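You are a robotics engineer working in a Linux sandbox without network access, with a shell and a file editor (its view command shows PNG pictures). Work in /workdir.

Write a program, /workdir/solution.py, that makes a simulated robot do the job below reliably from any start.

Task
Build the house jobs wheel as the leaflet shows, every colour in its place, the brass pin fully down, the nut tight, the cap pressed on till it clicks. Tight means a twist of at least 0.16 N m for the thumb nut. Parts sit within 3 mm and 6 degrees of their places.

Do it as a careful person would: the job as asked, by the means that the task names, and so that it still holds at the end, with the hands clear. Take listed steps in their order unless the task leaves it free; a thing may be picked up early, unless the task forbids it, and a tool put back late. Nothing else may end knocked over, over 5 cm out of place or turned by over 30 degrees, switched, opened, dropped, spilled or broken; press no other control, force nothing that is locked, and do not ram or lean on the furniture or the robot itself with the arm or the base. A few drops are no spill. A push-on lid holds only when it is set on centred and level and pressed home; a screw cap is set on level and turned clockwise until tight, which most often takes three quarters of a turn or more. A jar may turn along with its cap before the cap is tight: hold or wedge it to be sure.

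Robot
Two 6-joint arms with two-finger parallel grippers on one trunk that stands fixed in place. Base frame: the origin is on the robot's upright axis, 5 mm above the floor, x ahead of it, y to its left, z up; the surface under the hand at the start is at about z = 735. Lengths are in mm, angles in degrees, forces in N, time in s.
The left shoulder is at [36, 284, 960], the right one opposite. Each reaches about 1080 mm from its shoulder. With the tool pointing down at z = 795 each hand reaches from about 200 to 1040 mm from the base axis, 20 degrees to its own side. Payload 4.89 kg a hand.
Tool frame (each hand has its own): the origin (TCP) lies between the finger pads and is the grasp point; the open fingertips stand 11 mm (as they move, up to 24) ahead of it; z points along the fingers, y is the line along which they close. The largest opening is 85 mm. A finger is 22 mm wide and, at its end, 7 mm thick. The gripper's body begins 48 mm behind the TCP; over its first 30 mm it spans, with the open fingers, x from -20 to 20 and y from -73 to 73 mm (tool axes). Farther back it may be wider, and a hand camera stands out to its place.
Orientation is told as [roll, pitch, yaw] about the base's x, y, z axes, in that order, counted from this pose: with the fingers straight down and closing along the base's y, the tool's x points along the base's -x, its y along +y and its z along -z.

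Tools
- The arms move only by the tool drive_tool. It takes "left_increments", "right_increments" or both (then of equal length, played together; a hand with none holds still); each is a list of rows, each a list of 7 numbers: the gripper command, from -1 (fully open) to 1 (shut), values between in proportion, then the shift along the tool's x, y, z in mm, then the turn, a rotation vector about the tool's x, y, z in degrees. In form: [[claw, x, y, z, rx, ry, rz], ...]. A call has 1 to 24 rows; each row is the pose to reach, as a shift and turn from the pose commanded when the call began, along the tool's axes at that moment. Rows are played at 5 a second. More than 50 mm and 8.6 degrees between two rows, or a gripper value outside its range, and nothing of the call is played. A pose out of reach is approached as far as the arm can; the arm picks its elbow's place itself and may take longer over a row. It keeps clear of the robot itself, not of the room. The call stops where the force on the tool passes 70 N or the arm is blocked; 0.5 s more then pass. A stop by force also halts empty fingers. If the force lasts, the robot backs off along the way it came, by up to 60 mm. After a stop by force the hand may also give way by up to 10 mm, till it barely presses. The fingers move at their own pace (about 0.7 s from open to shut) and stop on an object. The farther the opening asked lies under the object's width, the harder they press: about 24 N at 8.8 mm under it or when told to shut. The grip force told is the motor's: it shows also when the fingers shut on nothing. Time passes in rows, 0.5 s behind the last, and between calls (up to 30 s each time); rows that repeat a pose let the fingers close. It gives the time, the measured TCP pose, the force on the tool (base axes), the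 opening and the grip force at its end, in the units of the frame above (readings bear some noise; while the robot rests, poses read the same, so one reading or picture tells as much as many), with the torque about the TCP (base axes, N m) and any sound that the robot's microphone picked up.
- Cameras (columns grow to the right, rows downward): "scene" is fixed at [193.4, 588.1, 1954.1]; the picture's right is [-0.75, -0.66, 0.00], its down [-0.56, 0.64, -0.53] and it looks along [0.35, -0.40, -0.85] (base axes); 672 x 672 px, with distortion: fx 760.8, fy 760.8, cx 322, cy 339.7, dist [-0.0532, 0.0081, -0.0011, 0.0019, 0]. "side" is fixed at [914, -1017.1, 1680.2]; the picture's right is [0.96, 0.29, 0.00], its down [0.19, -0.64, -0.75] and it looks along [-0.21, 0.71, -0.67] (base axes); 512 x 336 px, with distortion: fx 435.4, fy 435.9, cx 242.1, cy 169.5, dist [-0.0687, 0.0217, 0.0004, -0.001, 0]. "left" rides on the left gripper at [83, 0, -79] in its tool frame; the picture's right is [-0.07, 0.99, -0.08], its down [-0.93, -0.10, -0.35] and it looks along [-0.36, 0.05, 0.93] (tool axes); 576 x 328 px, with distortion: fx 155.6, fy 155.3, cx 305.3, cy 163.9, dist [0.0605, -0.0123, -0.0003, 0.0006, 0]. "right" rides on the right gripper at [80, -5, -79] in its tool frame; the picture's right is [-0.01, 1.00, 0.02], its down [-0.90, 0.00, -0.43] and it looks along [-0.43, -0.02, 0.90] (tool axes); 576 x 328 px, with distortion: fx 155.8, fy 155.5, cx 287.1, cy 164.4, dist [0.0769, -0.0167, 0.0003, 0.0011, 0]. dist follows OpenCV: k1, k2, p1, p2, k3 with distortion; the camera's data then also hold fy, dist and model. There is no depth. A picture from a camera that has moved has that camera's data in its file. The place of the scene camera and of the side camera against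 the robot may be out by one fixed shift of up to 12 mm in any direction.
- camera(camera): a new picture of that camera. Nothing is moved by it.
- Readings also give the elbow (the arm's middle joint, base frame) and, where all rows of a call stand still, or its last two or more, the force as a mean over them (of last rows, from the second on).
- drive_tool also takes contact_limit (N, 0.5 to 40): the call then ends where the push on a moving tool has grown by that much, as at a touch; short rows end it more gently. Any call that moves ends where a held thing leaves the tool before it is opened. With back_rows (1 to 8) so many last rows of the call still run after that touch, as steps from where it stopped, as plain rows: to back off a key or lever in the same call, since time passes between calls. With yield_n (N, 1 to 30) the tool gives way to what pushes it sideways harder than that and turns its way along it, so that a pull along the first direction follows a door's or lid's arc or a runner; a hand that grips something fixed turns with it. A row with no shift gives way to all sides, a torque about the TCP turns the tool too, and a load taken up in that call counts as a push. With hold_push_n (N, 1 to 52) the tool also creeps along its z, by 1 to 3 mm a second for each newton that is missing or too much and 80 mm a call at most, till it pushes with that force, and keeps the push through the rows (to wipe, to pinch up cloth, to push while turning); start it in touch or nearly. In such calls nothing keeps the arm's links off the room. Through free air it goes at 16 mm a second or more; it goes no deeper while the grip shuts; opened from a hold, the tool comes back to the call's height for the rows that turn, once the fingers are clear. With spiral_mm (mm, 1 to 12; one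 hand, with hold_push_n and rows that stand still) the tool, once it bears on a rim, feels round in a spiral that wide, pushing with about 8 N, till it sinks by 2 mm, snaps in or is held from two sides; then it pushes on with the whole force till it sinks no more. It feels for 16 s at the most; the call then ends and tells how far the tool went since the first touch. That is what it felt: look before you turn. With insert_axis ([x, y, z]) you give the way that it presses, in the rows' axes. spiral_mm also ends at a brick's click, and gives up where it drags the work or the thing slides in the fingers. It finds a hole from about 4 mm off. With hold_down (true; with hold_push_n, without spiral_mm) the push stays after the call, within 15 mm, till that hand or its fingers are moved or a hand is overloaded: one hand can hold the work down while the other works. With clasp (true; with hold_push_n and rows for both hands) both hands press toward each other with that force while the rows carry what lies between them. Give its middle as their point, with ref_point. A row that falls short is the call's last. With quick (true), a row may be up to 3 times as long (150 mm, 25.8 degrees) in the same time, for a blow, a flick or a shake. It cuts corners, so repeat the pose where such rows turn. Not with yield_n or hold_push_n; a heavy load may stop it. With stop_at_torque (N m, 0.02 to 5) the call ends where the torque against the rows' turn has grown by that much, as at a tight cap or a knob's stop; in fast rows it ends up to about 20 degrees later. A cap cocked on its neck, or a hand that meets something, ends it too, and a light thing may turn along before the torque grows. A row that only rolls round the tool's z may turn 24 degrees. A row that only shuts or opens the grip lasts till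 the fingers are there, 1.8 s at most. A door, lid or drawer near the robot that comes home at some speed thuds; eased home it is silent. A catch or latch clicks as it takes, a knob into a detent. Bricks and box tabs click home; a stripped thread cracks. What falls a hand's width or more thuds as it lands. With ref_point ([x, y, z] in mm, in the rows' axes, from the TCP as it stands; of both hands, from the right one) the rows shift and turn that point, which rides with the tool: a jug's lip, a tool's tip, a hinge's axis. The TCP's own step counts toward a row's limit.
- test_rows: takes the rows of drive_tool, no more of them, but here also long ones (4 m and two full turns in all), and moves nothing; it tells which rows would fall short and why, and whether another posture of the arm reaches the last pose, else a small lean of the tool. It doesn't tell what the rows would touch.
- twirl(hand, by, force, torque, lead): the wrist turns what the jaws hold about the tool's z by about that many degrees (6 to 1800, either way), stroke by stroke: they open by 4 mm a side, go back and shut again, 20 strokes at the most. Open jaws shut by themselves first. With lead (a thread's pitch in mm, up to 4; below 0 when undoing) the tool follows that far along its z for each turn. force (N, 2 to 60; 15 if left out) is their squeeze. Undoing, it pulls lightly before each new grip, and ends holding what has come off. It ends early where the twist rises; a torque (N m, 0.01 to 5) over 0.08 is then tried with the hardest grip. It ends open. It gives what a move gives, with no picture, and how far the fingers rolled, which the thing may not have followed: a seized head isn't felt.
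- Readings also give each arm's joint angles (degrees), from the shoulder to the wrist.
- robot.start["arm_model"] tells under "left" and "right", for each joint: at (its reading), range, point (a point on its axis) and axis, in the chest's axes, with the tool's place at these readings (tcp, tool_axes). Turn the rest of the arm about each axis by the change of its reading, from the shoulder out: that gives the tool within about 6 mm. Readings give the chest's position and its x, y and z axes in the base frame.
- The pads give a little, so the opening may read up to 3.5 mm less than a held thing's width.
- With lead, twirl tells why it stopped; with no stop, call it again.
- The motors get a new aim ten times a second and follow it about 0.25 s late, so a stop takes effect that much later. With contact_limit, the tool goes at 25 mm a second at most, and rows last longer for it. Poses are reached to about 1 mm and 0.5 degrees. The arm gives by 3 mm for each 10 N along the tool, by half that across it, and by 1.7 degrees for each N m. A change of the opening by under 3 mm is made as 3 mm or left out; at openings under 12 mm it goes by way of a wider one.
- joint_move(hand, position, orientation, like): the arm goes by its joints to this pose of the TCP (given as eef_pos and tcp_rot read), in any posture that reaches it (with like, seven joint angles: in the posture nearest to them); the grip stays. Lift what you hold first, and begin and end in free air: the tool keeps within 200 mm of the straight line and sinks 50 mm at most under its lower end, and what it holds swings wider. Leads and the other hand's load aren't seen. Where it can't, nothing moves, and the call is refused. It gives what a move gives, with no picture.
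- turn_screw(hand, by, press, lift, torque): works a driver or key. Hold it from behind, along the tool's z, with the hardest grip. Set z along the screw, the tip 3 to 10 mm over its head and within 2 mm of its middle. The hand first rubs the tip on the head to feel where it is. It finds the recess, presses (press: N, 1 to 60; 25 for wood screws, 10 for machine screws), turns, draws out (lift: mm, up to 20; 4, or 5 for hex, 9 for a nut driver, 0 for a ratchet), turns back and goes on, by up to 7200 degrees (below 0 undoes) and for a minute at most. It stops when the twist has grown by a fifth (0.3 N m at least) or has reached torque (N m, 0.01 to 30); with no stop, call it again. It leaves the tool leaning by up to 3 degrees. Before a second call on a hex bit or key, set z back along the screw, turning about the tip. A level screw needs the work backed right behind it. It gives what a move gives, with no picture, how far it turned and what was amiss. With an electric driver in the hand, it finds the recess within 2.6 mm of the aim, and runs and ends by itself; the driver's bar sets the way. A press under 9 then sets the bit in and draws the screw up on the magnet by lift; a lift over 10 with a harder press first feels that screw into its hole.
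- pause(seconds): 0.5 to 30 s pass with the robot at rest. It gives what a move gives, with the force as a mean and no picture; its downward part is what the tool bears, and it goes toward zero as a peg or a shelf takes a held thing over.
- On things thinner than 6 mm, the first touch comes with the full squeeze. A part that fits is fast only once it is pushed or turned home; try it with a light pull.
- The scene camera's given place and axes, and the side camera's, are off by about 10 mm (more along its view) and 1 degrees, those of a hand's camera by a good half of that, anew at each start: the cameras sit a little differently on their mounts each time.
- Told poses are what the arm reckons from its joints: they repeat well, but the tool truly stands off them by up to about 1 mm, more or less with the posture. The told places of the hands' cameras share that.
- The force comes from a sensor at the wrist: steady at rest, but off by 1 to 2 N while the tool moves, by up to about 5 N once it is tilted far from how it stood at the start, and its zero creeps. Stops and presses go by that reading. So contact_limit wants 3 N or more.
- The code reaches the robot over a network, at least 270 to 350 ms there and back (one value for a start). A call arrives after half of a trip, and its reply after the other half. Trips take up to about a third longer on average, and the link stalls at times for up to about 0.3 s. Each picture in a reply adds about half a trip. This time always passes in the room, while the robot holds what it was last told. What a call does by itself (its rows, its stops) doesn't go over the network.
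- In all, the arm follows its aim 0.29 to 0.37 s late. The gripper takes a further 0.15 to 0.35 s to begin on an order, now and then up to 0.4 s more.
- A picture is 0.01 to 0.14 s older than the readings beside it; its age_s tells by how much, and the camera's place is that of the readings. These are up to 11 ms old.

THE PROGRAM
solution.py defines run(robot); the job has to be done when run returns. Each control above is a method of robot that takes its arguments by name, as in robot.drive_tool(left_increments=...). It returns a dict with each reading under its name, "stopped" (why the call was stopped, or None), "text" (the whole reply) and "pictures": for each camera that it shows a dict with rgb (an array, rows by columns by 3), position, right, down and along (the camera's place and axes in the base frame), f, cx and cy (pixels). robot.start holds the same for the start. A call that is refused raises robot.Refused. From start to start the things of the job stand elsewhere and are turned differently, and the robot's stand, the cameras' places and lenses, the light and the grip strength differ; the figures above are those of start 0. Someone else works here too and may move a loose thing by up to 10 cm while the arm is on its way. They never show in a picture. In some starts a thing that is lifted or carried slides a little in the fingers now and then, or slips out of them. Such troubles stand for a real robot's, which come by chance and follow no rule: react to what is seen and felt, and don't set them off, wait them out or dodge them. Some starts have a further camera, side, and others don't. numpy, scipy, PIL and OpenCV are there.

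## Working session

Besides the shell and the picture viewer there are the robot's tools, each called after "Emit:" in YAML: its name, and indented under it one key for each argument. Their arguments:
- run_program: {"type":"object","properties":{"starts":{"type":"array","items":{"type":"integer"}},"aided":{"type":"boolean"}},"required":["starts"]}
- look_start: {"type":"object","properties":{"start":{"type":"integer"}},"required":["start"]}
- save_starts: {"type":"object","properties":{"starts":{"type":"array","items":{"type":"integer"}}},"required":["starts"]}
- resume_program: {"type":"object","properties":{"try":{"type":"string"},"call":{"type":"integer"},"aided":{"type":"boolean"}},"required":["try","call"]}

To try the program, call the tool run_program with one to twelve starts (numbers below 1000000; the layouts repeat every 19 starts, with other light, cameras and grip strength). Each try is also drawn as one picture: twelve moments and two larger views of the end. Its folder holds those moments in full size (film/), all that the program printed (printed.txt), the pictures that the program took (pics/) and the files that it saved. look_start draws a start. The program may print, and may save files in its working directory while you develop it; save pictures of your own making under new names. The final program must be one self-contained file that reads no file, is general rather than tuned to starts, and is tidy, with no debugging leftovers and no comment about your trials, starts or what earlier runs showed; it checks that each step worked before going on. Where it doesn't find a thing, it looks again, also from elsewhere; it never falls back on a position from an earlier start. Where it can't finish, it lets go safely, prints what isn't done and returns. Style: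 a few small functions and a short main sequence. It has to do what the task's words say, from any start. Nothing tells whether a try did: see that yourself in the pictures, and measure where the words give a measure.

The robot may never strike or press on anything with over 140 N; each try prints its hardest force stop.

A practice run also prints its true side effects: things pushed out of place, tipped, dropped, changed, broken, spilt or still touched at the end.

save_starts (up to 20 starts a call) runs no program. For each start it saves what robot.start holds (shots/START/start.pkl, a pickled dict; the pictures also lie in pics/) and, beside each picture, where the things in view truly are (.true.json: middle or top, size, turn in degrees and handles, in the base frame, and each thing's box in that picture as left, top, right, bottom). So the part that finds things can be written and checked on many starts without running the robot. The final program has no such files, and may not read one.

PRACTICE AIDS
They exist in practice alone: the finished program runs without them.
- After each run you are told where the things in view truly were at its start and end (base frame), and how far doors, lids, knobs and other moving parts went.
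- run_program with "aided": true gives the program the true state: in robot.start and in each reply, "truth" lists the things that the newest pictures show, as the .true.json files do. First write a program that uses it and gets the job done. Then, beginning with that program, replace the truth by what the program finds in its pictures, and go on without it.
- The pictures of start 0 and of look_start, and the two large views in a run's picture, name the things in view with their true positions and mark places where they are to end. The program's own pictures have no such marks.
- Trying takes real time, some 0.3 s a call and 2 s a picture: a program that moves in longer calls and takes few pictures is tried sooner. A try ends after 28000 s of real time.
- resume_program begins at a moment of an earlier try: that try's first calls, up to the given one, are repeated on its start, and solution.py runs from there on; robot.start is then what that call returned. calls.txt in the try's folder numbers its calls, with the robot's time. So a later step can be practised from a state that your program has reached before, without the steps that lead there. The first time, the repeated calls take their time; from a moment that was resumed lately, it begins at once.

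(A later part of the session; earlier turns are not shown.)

Emit:
run_program:
  starts: [2001,2002,2003,2004,2005,2006,2007,2008,2009,2010,2011,2012]

```text
start 2001: the program ran to its end; ended at 1047 s after 510 calls; force stops 0; side effects: none; picture: runs/026_start2001/film.png
truly, at the start (base frame, mm): jobs board middle [657.0, -5.0, 773.0], turned -103.0 degrees; alarms plate middle [906.0, 279.0, 743.0], turned 135.0 degrees; bins plate middle [456.0, 271.0, 743.0], turned -73.0 degrees; hob plate middle [707.0, 281.0, 743.0], turned 103.0 degrees; dishes plate middle [547.0, 290.0, 743.0], turned 115.0 degrees; spacer middle [366.0, -208.0, 743.0], turned -41.0 degrees; rota wheel middle [754.0, -312.0, 749.0], turned 178.0 degrees; washer middle [462.0, -335.0, 741.0], turned 173.0 degrees; room peg middle [510.0, -217.0, 754.0], turned 144.0 degrees; room peg middle [654.0, -455.0, 754.0], turned -176.0 degrees; room peg middle [907.0, -318.0, 754.0], turned -174.0 degrees; room peg middle [449.0, 123.0, 754.0], turned 32.0 degrees; stop pin middle [614.0, -198.0, 756.0], turned 92.0 degrees; thumb nut middle [894.0, -429.0, 745.0], turned 101.0 degrees; end cap middle [414.0, -275.0, 745.0], turned 27.0 degrees; peg holder middle [599.0, -355.0, 747.0], turned -109.0 degrees
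truly, at the end (base frame, mm): jobs board middle [657.0, -5.0, 773.0], turned -103.0 degrees; alarms plate middle [728.0, -21.0, 756.0], turned -103.0 degrees; bins plate middle [625.0, -85.0, 756.0], turned 167.0 degrees; hob plate middle [559.0, 18.0, 756.0], turned 77.0 degrees; dishes plate middle [662.0, 83.0, 756.0], turned -13.0 degrees; spacer middle [644.0, -1.0, 756.0], turned -24.0 degrees; rota wheel middle [644.0, -1.0, 770.0], turned 167.0 degrees; washer middle [644.0, -1.0, 783.0], turned -156.0 degrees; room peg middle [695.0, -13.0, 772.0], turned 149.0 degrees; room peg middle [633.0, -52.0, 772.0], turned -129.0 degrees; room peg middle [593.0, 10.0, 773.0], turned -133.0 degrees; room peg middle [655.0, 50.0, 772.0], turned 19.0 degrees; stop pin middle [662.0, -30.0, 762.0], turned -39.0 degrees; thumb nut middle [643.0, -1.0, 792.0], turned 105.0 degrees; end cap middle [643.0, -1.0, 807.0], turned 57.0 degrees; peg holder middle [599.0, -355.0, 747.0], turned -109.0 degrees

start 2002: the program ran to its end; ended at 1058 s after 480 calls; force stops 0; side effects: none; picture: runs/026_start2002/film.png
truly, at the start (base frame, mm): jobs board middle [657.0, -115.0, 780.0], turned -95.0 degrees; dishes plate middle [810.0, 200.0, 745.0], turned 77.0 degrees; bins plate middle [479.0, 142.0, 745.0], turned -109.0 degrees; hob plate middle [592.0, 176.0, 745.0], turned 79.0 degrees; alarms plate middle [703.0, 129.0, 745.0], turned -101.0 degrees; spacer middle [929.0, -450.0, 745.0], turned -146.0 degrees; rota wheel middle [709.0, -361.0, 752.0], turned -88.0 degrees; washer middle [302.0, -208.0, 743.0], turned 123.0 degrees; room peg middle [420.0, -190.0, 758.0], turned -86.0 degrees; room peg middle [582.0, -387.0, 758.0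], turned 77.0 degrees; room peg middle [485.0, -448.0, 758.0], turned -75.0 degrees; room peg middle [332.0, -353.0, 758.0], turned -105.0 degrees; stop pin middle [590.0, -624.0, 760.0], turned 134.0 degrees; thumb nut middle [370.0, -461.0, 748.0], turned -102.0 degrees; end cap middle [726.0, -514.0, 748.0], turned 43.0 degrees; peg holder middle [546.0, -406.0, 750.0], turned -81.0 degrees
truly, at the end (base frame, mm): jobs board middle [658.0, -116.0, 780.0], turned -95.0 degrees; dishes plate middle [738.0, -123.0, 760.0], turned -95.0 degrees; bins plate middle [633.0, -212.0, 760.0], turned 175.0 degrees; hob plate middle [544.0, -105.0, 760.0], turned 85.0 degrees; alarms plate middle [651.0, -18.0, 760.0], turned -5.0 degrees; spacer middle [642.0, -114.0, 760.0], turned 150.0 degrees; rota wheel middle [642.0, -114.0, 776.0], turned -95.0 degrees; washer middle [642.0, -114.0, 791.0], turned 124.0 degrees; room peg middle [702.0, -119.0, 779.0], turned -91.0 degrees; room peg middle [637.0, -173.0, 779.0], turned 99.0 degrees; room peg middle [583.0, -109.0, 779.0], turned -49.0 degrees; room peg middle [648.0, -54.0, 779.0], turned -48.0 degrees; stop pin middle [666.0, -144.0, 767.0], turned 128.0 degrees; thumb nut middle [642.0, -114.0, 802.0], turned -175.0 degrees; end cap middle [642.0, -114.0, 818.0], turned 68.0 degrees; peg holder middle [546.0, -406.0, 750.0], turned -81.0 degrees

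start 2003: the program ran to its end; ended at 1033 s after 476 calls; force stops 0; side effects: none; picture: runs/026_start2003/film.png
truly, at the start (base frame, mm): jobs board middle [807.0, 54.0, 779.0], turned -90.0 degrees; alarms plate middle [992.0, 337.0, 747.0], turned -91.0 degrees; bins plate middle [899.0, 279.0, 747.0], turned -76.0 degrees; hob plate middle [742.0, 349.0, 747.0], turned -66.0 degrees; dishes plate middle [588.0, 300.0, 747.0], turned 22.0 degrees; spacer middle [1033.0, -382.0, 747.0], turned -100.0 degrees; rota wheel middle [878.0, -231.0, 753.0], turned -83.0 degrees; washer middle [858.0, -434.0, 745.0], turned -50.0 degrees; room peg middle [714.0, -395.0, 759.0], turned -143.0 degrees; room peg middle [656.0, -357.0, 759.0], turned 23.0 degrees; room peg middle [795.0, -127.0, 759.0], turned -90.0 degrees; room peg middle [586.0, 112.0, 759.0], turned -50.0 degrees; stop pin middle [939.0, -377.0, 761.0], turned 176.0 degrees; thumb nut middle [817.0, -348.0, 750.0], turned 113.0 degrees; end cap middle [788.0, -457.0, 750.0], turned -143.0 degrees; peg holder middle [714.0, -241.0, 752.0], turned -90.0 degrees
truly, at the end (base frame, mm): jobs board middle [808.0, 54.0, 779.0], turned -90.0 degrees; alarms plate middle [882.0, 53.0, 761.0], turned -90.0 degrees; bins plate middle [793.0, -33.0, 761.0], turned 180.0 degrees; hob plate middle [707.0, 55.0, 761.0], turned 90.0 degrees; dishes plate middle [795.0, 143.0, 761.0], turned 0.0 degrees; spacer middle [794.0, 55.0, 761.0], turned -70.0 degrees; rota wheel middle [794.0, 55.0, 776.0], turned -90.0 degrees; washer middle [794.0, 55.0, 788.0], turned -5.0 degrees; room peg middle [848.0, 55.0, 778.0], turned -100.0 degrees; room peg middle [794.0, 1.0, 777.0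], turned 58.0 degrees; room peg middle [741.0, 55.0, 778.0], turned -90.0 degrees; room peg middle [794.0, 109.0, 777.0], turned -79.0 degrees; stop pin middle [818.0, 30.0, 767.0], turned 104.0 degrees; thumb nut middle [794.0, 55.0, 798.0], turned 139.0 degrees; end cap middle [794.0, 55.0, 813.0], turned -95.0 degrees

start 2004: the program ran to its end; ended at 951 s after 421 calls; force stops 0; side effects: none; picture: runs/026_start2004/film.png
truly, at the start (base frame, mm): jobs board middle [646.0, -90.0, 770.0], turned -103.0 degrees; dishes plate middle [391.0, 108.0, 736.0], turned 7.0 degrees; bins plate middle [864.0, 203.0, 736.0], turned -73.0 degrees; hob plate middle [775.0, 156.0, 736.0], turned -106.0 degrees; alarms plate middle [633.0, 189.0, 736.0], turned -101.0 degrees; spacer middle [509.0, -563.0, 736.0], turned 4.0 degrees; rota wheel middle [696.0, -349.0, 743.0], turned -81.0 degrees; washer middle [846.0, -458.0, 734.0], turned 127.0 degrees; room peg middle [823.0, -544.0, 749.0], turned 25.0 degrees; room peg middle [543.0, -548.0, 749.0], turned -107.0 degrees; room peg middle [661.0, -540.0, 749.0], turned 56.0 degrees; room peg middle [451.0, -276.0, 749.0], turned -67.0 degrees; stop pin middle [866.0, -400.0, 751.0], turned 23.0 degrees; thumb nut middle [719.0, -547.0, 739.0], turned -126.0 degrees; end cap middle [691.0, -518.0, 739.0], turned -24.0 degrees; peg holder middle [569.0, -410.0, 741.0], turned -76.0 degrees
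truly, at the end (base frame, mm): jobs board middle [646.0, -90.0, 770.0], turned -103.0 degrees; dishes plate middle [722.0, -107.0, 751.0], turned -103.0 degrees; bins plate middle [609.0, -178.0, 751.0], turned 167.0 degrees; hob plate middle [539.0, -66.0, 751.0], turned 77.0 degrees; alarms plate middle [652.0, 5.0, 751.0], turned -13.0 degrees; spacer middle [631.0, -87.0, 751.0], turned 39.0 degrees; rota wheel middle [631.0, -87.0, 767.0], turned -13.0 degrees; washer middle [846.0, -458.0, 734.0], turned 127.0 degrees; room peg middle [823.0, -544.0, 749.0], turned 25.0 degrees; room peg middle [543.0, -548.0, 749.0], turned -107.0 degrees; room peg middle [661.0, -540.0, 749.0], turned 56.0 degrees; room peg middle [451.0, -276.0, 749.0], turned -67.0 degrees; stop pin middle [817.0, -407.0, 751.0], turned 167.0 degrees; thumb nut middle [719.0, -547.0, 739.0], turned -126.0 degrees; end cap middle [691.0, -518.0, 739.0], turned -24.0 degrees; peg holder middle [569.0, -410.0, 741.0], turned -76.0 degrees
Not done: pin, washer, nut, cap, blue peg, green peg, yellow peg, red peg (the pin was not found).

start 2005: the program ran to its end; ended at 1058 s after 488 calls; force stops 0; side effects: none; picture: runs/026_start2005/film.png
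truly, at the start (base frame, mm): jobs board middle [809.0, 93.0, 774.0], turned -92.0 degrees; alarms plate middle [870.0, 339.0, 740.0], turned -95.0 degrees; bins plate middle [781.0, 335.0, 740.0], turned -80.0 degrees; hob plate middle [605.0, 328.0, 740.0], turned -22.0 degrees; dishes plate middle [956.0, 361.0, 740.0], turned -97.0 degrees; spacer middle [655.0, -230.0, 740.0], turned -179.0 degrees; rota wheel middle [864.0, -221.0, 747.0], turned -76.0 degrees; washer middle [805.0, -450.0, 738.0], turned 154.0 degrees; room peg middle [562.0, -119.0, 753.0], turned -61.0 degrees; room peg middle [613.0, -33.0, 753.0], turned 66.0 degrees; room peg middle [808.0, -397.0, 753.0], turned 47.0 degrees; room peg middle [676.0, -374.0, 753.0], turned 26.0 degrees; stop pin middle [886.0, -357.0, 755.0], turned -71.0 degrees; thumb nut middle [1010.0, -383.0, 743.0], turned 127.0 degrees; end cap middle [957.0, -333.0, 744.0], turned 3.0 degrees; peg holder middle [727.0, -222.0, 758.0], turned -62.0 degrees
truly, at the end (base frame, mm): jobs board middle [809.0, 94.0, 774.0], turned -92.0 degrees; alarms plate middle [887.0, 91.0, 755.0], turned -91.0 degrees; bins plate middle [790.0, 0.0, 755.0], turned 178.0 degrees; hob plate middle [700.0, 97.0, 755.0], turned 88.0 degrees; dishes plate middle [797.0, 187.0, 755.0], turned -2.0 degrees; rota wheel middle [794.0, 95.0, 771.0], turned -91.0 degrees; washer middle [794.0, 94.0, 784.0], turned -175.0 degrees; room peg middle [851.0, 93.0, 773.0], turned 141.0 degrees; room peg middle [793.0, 38.0, 773.0], turned 79.0 degrees; room peg middle [737.0, 96.0, 773.0], turned 92.0 degrees; room peg middle [796.0, 152.0, 773.0], turned 101.0 degrees; stop pin middle [819.0, 68.0, 761.0], turned -69.0 degrees; thumb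 nut middle [794.0, 94.0, 795.0], turned -146.0 degrees; end cap middle [794.0, 94.0, 811.0], turned 32.0 degrees

start 2006: the program ran to its end; ended at 968 s after 437 calls; force stops 0; side effects: none; picture: runs/026_start2006/film.png
truly, at the start (base frame, mm): jobs board middle [690.0, 27.0, 782.0], turned -107.0 degrees; alarms plate middle [865.0, 273.0, 747.0], turned -90.0 degrees; bins plate middle [757.0, 307.0, 747.0], turned 89.0 degrees; hob plate middle [508.0, 297.0, 747.0], turned 124.0 degrees; dishes plate middle [665.0, 298.0, 747.0], turned 83.0 degrees; spacer middle [916.0, -356.0, 747.0], turned -141.0 degrees; rota wheel middle [741.0, -271.0, 754.0], turned -57.0 degrees; washer middle [660.0, -423.0, 745.0], turned -178.0 degrees; room peg middle [792.0, -391.0, 760.0], turned -145.0 degrees; room peg middle [486.0, -150.0, 760.0], turned 159.0 degrees; room peg middle [495.0, -292.0, 760.0], turned 48.0 degrees; room peg middle [617.0, -157.0, 760.0], turned 71.0 degrees; stop pin middle [668.0, -427.0, 768.0], turned -145.0 degrees; thumb nut middle [504.0, -456.0, 750.0], turned -139.0 degrees; end cap middle [946.0, -303.0, 750.0], turned 52.0 degrees; peg holder middle [588.0, -328.0, 766.0], turned -96.0 degrees
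truly, at the end (base frame, mm): jobs board middle [690.0, 27.0, 782.0], turned -107.0 degrees; alarms plate middle [770.0, 4.0, 762.0], turned -107.0 degrees; bins plate middle [647.0, -63.0, 762.0], turned 164.0 degrees; hob plate middle [581.0, 60.0, 762.0], turned 73.0 degrees; dishes plate middle [703.0, 127.0, 762.0], turned -17.0 degrees; spacer middle [675.0, 33.0, 762.0], turned -111.0 degrees; rota wheel middle [676.0, 32.0, 779.0], turned -16.0 degrees; washer middle [675.0, 32.0, 793.0], turned -129.0 degrees; room peg middle [733.0, 16.0, 781.0], turned -104.0 degrees; room peg middle [659.0, -25.0, 781.0], turned 173.0 degrees; room peg middle [618.0, 49.0, 781.0], turned 77.0 degrees; room peg middle [692.0, 90.0, 781.0], turned 78.0 degrees; stop pin middle [694.0, -1.0, 769.0], turned 177.0 degrees; thumb nut middle [675.0, 32.0, 804.0], turned -68.0 degrees; end cap middle [675.0, 32.0, 821.0], turned 97.0 degrees; peg holder middle [588.0, -328.0, 766.0], turned -96.0 degrees

start 2007: the program ran to its end; ended at 956 s after 431 calls; force stops 0; side effects: none; picture: runs/026_start2007/film.png
truly, at the start (base frame, mm): jobs board middle [662.0, 106.0, 768.0], turned -111.0 degrees; dishes plate middle [892.0, 454.0, 735.0], turned -132.0 degrees; bins plate middle [511.0, 403.0, 735.0], turned 8.0 degrees; hob plate middle [777.0, 378.0, 735.0], turned -106.0 degrees; alarms plate middle [679.0, 345.0, 735.0], turned -107.0 degrees; spacer middle [911.0, -252.0, 735.0], turned 113.0 degrees; rota wheel middle [725.0, -213.0, 742.0], turned -90.0 degrees; washer middle [461.0, -150.0, 734.0], turned -104.0 degrees; room peg middle [585.0, -407.0, 748.0], turned -179.0 degrees; room peg middle [712.0, -395.0, 748.0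], turned -130.0 degrees; room peg middle [417.0, -167.0, 748.0], turned 106.0 degrees; room peg middle [434.0, -123.0, 748.0], turned 11.0 degrees; stop pin middle [588.0, -347.0, 750.0], turned -55.0 degrees; thumb nut middle [871.0, -305.0, 738.0], turned -116.0 degrees; end cap middle [757.0, -349.0, 738.0], turned 158.0 degrees; peg holder middle [528.0, -162.0, 740.0], turned -83.0 degrees
truly, at the end (base frame, mm): jobs board middle [662.0, 105.0, 768.0], turned -111.0 degrees; dishes plate middle [733.0, 78.0, 749.0], turned -111.0 degrees; bins plate middle [617.0, 27.0, 749.0], turned 159.0 degrees; hob plate middle [564.0, 143.0, 749.0], turned 69.0 degrees; alarms plate middle [680.0, 195.0, 749.0], turned -21.0 degrees; spacer middle [649.0, 111.0, 749.0], turned 152.0 degrees; rota wheel middle [649.0, 111.0, 764.0], turned -20.0 degrees; washer middle [649.0, 111.0, 778.0], turned -50.0 degrees; room peg middle [701.0, 92.0, 766.0], turned -142.0 degrees; room peg middle [631.0, 60.0, 767.0], turned -91.0 degrees; room peg middle [598.0, 130.0, 767.0], turned 119.0 degrees; room peg middle [668.0, 162.0, 767.0], turned 23.0 degrees; stop pin middle [664.0, 79.0, 756.0], turned 46.0 degrees; thumb nut middle [649.0, 111.0, 787.0], turned 75.0 degrees; end cap middle [649.0, 111.0, 803.0], turned -161.0 degrees; peg holder middle [528.0, -162.0, 740.0], turned -83.0 degrees

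start 2008: the program ran to its end; ended at 982 s after 435 calls; force stops 0; side effects: none; picture: runs/026_start2008/film.png
truly, at the start (base frame, mm): 
truly, at the end (base frame, mm):

start 2009: the program ran to its end; ended at 989 s after 444 calls; force stops 0; side effects: none; picture: runs/026_start2009/film.png
truly, at the start (base frame, mm): jobs board middle [638.0, 42.0, 773.0], turned -86.0 degrees; alarms plate middle [351.0, 267.0, 738.0], turned 84.0 degrees; bins plate middle [791.0, 326.0, 738.0], turned -91.0 degrees; hob plate middle [697.0, 322.0, 738.0], turned 85.0 degrees; dishes plate middle [534.0, 292.0, 738.0], turned 84.0 degrees; spacer middle [389.0, -229.0, 738.0], turned 7.0 degrees; rota wheel middle [721.0, -230.0, 745.0], turned 2.0 degrees; washer middle [824.0, -344.0, 735.0], turned 91.0 degrees; room peg middle [643.0, -426.0, 751.0], turned -107.0 degrees; room peg middle [436.0, -178.0, 751.0], turned 88.0 degrees; room peg middle [724.0, -382.0, 751.0], turned 62.0 degrees; room peg middle [477.0, -395.0, 751.0], turned 144.0 degrees; stop pin middle [810.0, -472.0, 753.0], turned -133.0 degrees; thumb nut middle [480.0, -223.0, 740.0], turned -5.0 degrees; end cap middle [875.0, -248.0, 741.0], turned -95.0 degrees; peg holder middle [575.0, -254.0, 742.0], turned 86.0 degrees
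truly, at the end (base frame, mm): jobs board middle [638.0, 42.0, 773.0], turned -87.0 degrees; alarms plate middle [721.0, 47.0, 753.0], turned -86.0 degrees; bins plate middle [628.0, -58.0, 753.0], turned -177.0 degrees; hob plate middle [524.0, 36.0, 753.0], turned 93.0 degrees; dishes plate middle [616.0, 140.0, 753.0], turned 4.0 degrees; spacer middle [623.0, 42.0, 753.0], turned 25.0 degrees; rota wheel middle [622.0, 42.0, 769.0], turned 4.0 degrees; washer middle [622.0, 42.0, 784.0], turned 124.0 degrees; room peg middle [682.0, 46.0, 771.0], turned -59.0 degrees; room peg middle [626.0, -18.0, 771.0], turned 122.0 degrees; room peg middle [563.0, 38.0, 772.0], turned 110.0 degrees; room peg middle [619.0, 102.0, 771.0], turned -150.0 degrees; stop pin middle [651.0, 16.0, 759.0], turned -105.0 degrees; thumb nut middle [622.0, 41.0, 794.0], turned -54.0 degrees; end cap middle [622.0, 41.0, 811.0], turned -63.0 degrees; peg holder middle [575.0, -254.0, 742.0], turned 86.0 degrees

start 2010: the program ran to its end; ended at 821 s after 437 calls; force stops 0; side effects: none; picture: runs/026_start2010/film.png
truly, at the start (base frame, mm): jobs board middle [561.0, -2.0, 777.0], turned -87.0 degrees; alarms plate middle [474.0, 236.0, 743.0], turned -166.0 degrees; bins plate middle [781.0, 212.0, 743.0], turned 94.0 degrees; hob plate middle [668.0, 239.0, 743.0], turned 69.0 degrees; dishes plate middle [923.0, 316.0, 743.0], turned 106.0 degrees; spacer middle [760.0, -525.0, 743.0], turned 145.0 degrees; rota wheel middle [765.0, -320.0, 750.0], turned -72.0 degrees; washer middle [952.0, -364.0, 741.0], turned -41.0 degrees; room peg middle [770.0, -456.0, 756.0], turned -1.0 degrees; room peg middle [493.0, -341.0, 756.0], turned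 0.0 degrees; room peg middle [835.0, -22.0, 756.0], turned -74.0 degrees; room peg middle [624.0, -204.0, 749.0], turned 142.0 degrees; stop pin middle [505.0, -297.0, 758.0], turned 139.0 degrees; thumb nut middle [887.0, -493.0, 745.0], turned -45.0 degrees; end cap middle [757.0, -108.0, 746.0], turned 95.0 degrees; peg holder middle [587.0, -347.0, 748.0], turned -79.0 degrees
truly, at the end (base frame, mm): jobs board middle [561.0, -2.0, 777.0], turned -87.0 degrees; alarms plate middle [641.0, 2.0, 757.0], turned -87.0 degrees; bins plate middle [550.0, -98.0, 757.0], turned -177.0 degrees; hob plate middle [450.0, -7.0, 757.0], turned 93.0 degrees; dishes plate middle [540.0, 93.0, 757.0], turned 3.0 degrees; spacer middle [545.0, -2.0, 757.0], turned -169.0 degrees; rota wheel middle [545.0, -2.0, 774.0], turned 2.0 degrees; washer middle [569.0, -92.0, 765.0], turned -81.0 degrees; room peg middle [770.0, -456.0, 756.0], turned -1.0 degrees; room peg middle [493.0, -341.0, 756.0], turned 0.0 degrees; room peg middle [835.0, -22.0, 756.0], turned -74.0 degrees; room peg middle [624.0, -204.0, 749.0], turned 142.0 degrees; stop pin middle [572.0, -27.0, 764.0], turned 111.0 degrees; thumb nut middle [887.0, -493.0, 745.0], turned -45.0 degrees; end cap middle [757.0, -108.0, 746.0], turned 95.0 degrees; peg holder middle [587.0, -347.0, 748.0], turned -79.0 degrees
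Not done: washer, nut, cap, blue peg, green peg, yellow peg, red peg (the washer was not found).

start 2011: the program ran to its end; ended at 970 s after 446 calls; force stops 0; side effects: none; picture: runs/026_start2011/film.png
truly, at the start (base frame, mm): jobs board middle [757.0, 41.0, 770.0], turned -88.0 degrees; dishes plate middle [968.0, 440.0, 738.0], turned 29.0 degrees; bins plate middle [621.0, 356.0, 738.0], turned -86.0 degrees; hob plate middle [774.0, 453.0, 738.0], turned -82.0 degrees; alarms plate middle [470.0, 198.0, 738.0], turned -101.0 degrees; spacer middle [1047.0, -236.0, 738.0], turned 5.0 degrees; rota wheel middle [824.0, -217.0, 744.0], turned -70.0 degrees; washer middle [888.0, -355.0, 736.0], turned -130.0 degrees; room peg middle [598.0, -394.0, 750.0], turned -25.0 degrees; room peg middle [579.0, -136.0, 750.0], turned -70.0 degrees; room peg middle [602.0, -261.0, 750.0], turned 127.0 degrees; room peg middle [810.0, -326.0, 750.0], turned 173.0 degrees; stop pin middle [824.0, -398.0, 752.0], turned -151.0 degrees; thumb nut middle [559.0, -342.0, 740.0], turned -179.0 degrees; end cap middle [1028.0, -185.0, 741.0], turned 94.0 degrees; peg holder middle [678.0, -242.0, 742.0], turned -84.0 degrees
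truly, at the end (base frame, mm): jobs board middle [757.0, 41.0, 770.0], turned -88.0 degrees; dishes plate middle [832.0, 44.0, 752.0], turned -88.0 degrees; bins plate middle [744.0, -50.0, 752.0], turned -178.0 degrees; hob plate middle [652.0, 38.0, 752.0], turned 92.0 degrees; alarms plate middle [739.0, 131.0, 752.0], turned 2.0 degrees; spacer middle [742.0, 41.0, 752.0], turned 7.0 degrees; rota wheel middle [742.0, 41.0, 767.0], turned -88.0 degrees; washer middle [742.0, 41.0, 780.0], turned -99.0 degrees; room peg middle [797.0, 43.0, 769.0], turned 6.0 degrees; room peg middle [744.0, -13.0, 769.0], turned -26.0 degrees; room peg middle [688.0, 40.0, 769.0], turned 160.0 degrees; room peg middle [741.0, 97.0, 769.0], turned -140.0 degrees; stop pin middle [768.0, 17.0, 758.0], turned -163.0 degrees; thumb nut middle [742.0, 41.0, 790.0], turned 39.0 degrees; end cap middle [742.0, 41.0, 806.0], turned 66.0 degrees; peg holder middle [678.0, -242.0, 742.0], turned -84.0 degrees

start 2012: the program ran to its end; ended at 977 s after 437 calls; force stops 0; side effects: none; picture: runs/026_start2012/film.png
truly, at the start (base frame, mm): jobs board middle [663.0, 20.0, 772.0], turned -98.0 degrees; dishes plate middle [665.0, 242.0, 742.0], turned -61.0 degrees; bins plate middle [929.0, 381.0, 742.0], turned -179.0 degrees; hob plate middle [765.0, 322.0, 742.0], turned -105.0 degrees; alarms plate middle [536.0, 382.0, 742.0], turned -77.0 degrees; spacer middle [476.0, -338.0, 742.0], turned 178.0 degrees; rota wheel middle [756.0, -212.0, 748.0], turned -138.0 degrees; washer middle [925.0, -287.0, 740.0], turned 71.0 degrees; room peg middle [701.0, -479.0, 753.0], turned 100.0 degrees; room peg middle [476.0, -290.0, 753.0], turned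 -22.0 degrees; room peg middle [870.0, -384.0, 753.0], turned 58.0 degrees; room peg middle [561.0, -358.0, 753.0], turned -21.0 degrees; stop pin middle [945.0, -370.0, 755.0], turned -117.0 degrees; thumb nut middle [973.0, -235.0, 744.0], turned 51.0 degrees; end cap middle [682.0, -435.0, 745.0], turned 173.0 degrees; peg holder middle [630.0, -297.0, 746.0], turned -51.0 degrees
truly, at the end (base frame, mm): jobs board middle [663.0, 20.0, 772.0], turned -98.0 degrees; dishes plate middle [734.0, 11.0, 755.0], turned -98.0 degrees; bins plate middle [637.0, -62.0, 755.0], turned 172.0 degrees; hob plate middle [565.0, 34.0, 755.0], turned 82.0 degrees; alarms plate middle [661.0, 107.0, 755.0], turned -8.0 degrees; spacer middle [650.0, 23.0, 755.0], turned 169.0 degrees; rota wheel middle [650.0, 22.0, 769.0], turned -98.0 degrees; washer middle [649.0, 22.0, 782.0], turned 88.0 degrees; room peg middle [701.0, 15.0, 771.0], turned 135.0 degrees; room peg middle [643.0, -29.0, 771.0], turned 14.0 degrees; room peg middle [599.0, 30.0, 771.0], turned 81.0 degrees; room peg middle [657.0, 74.0, 771.0], turned 34.0 degrees; stop pin middle [669.0, -4.0, 761.0], turned -168.0 degrees; thumb nut middle [649.0, 22.0, 791.0], turned 45.0 degrees; end cap middle [649.0, 22.0, 805.0], turned -133.0 degrees; peg holder middle [630.0, -297.0, 746.0], turned -51.0 degrees
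```

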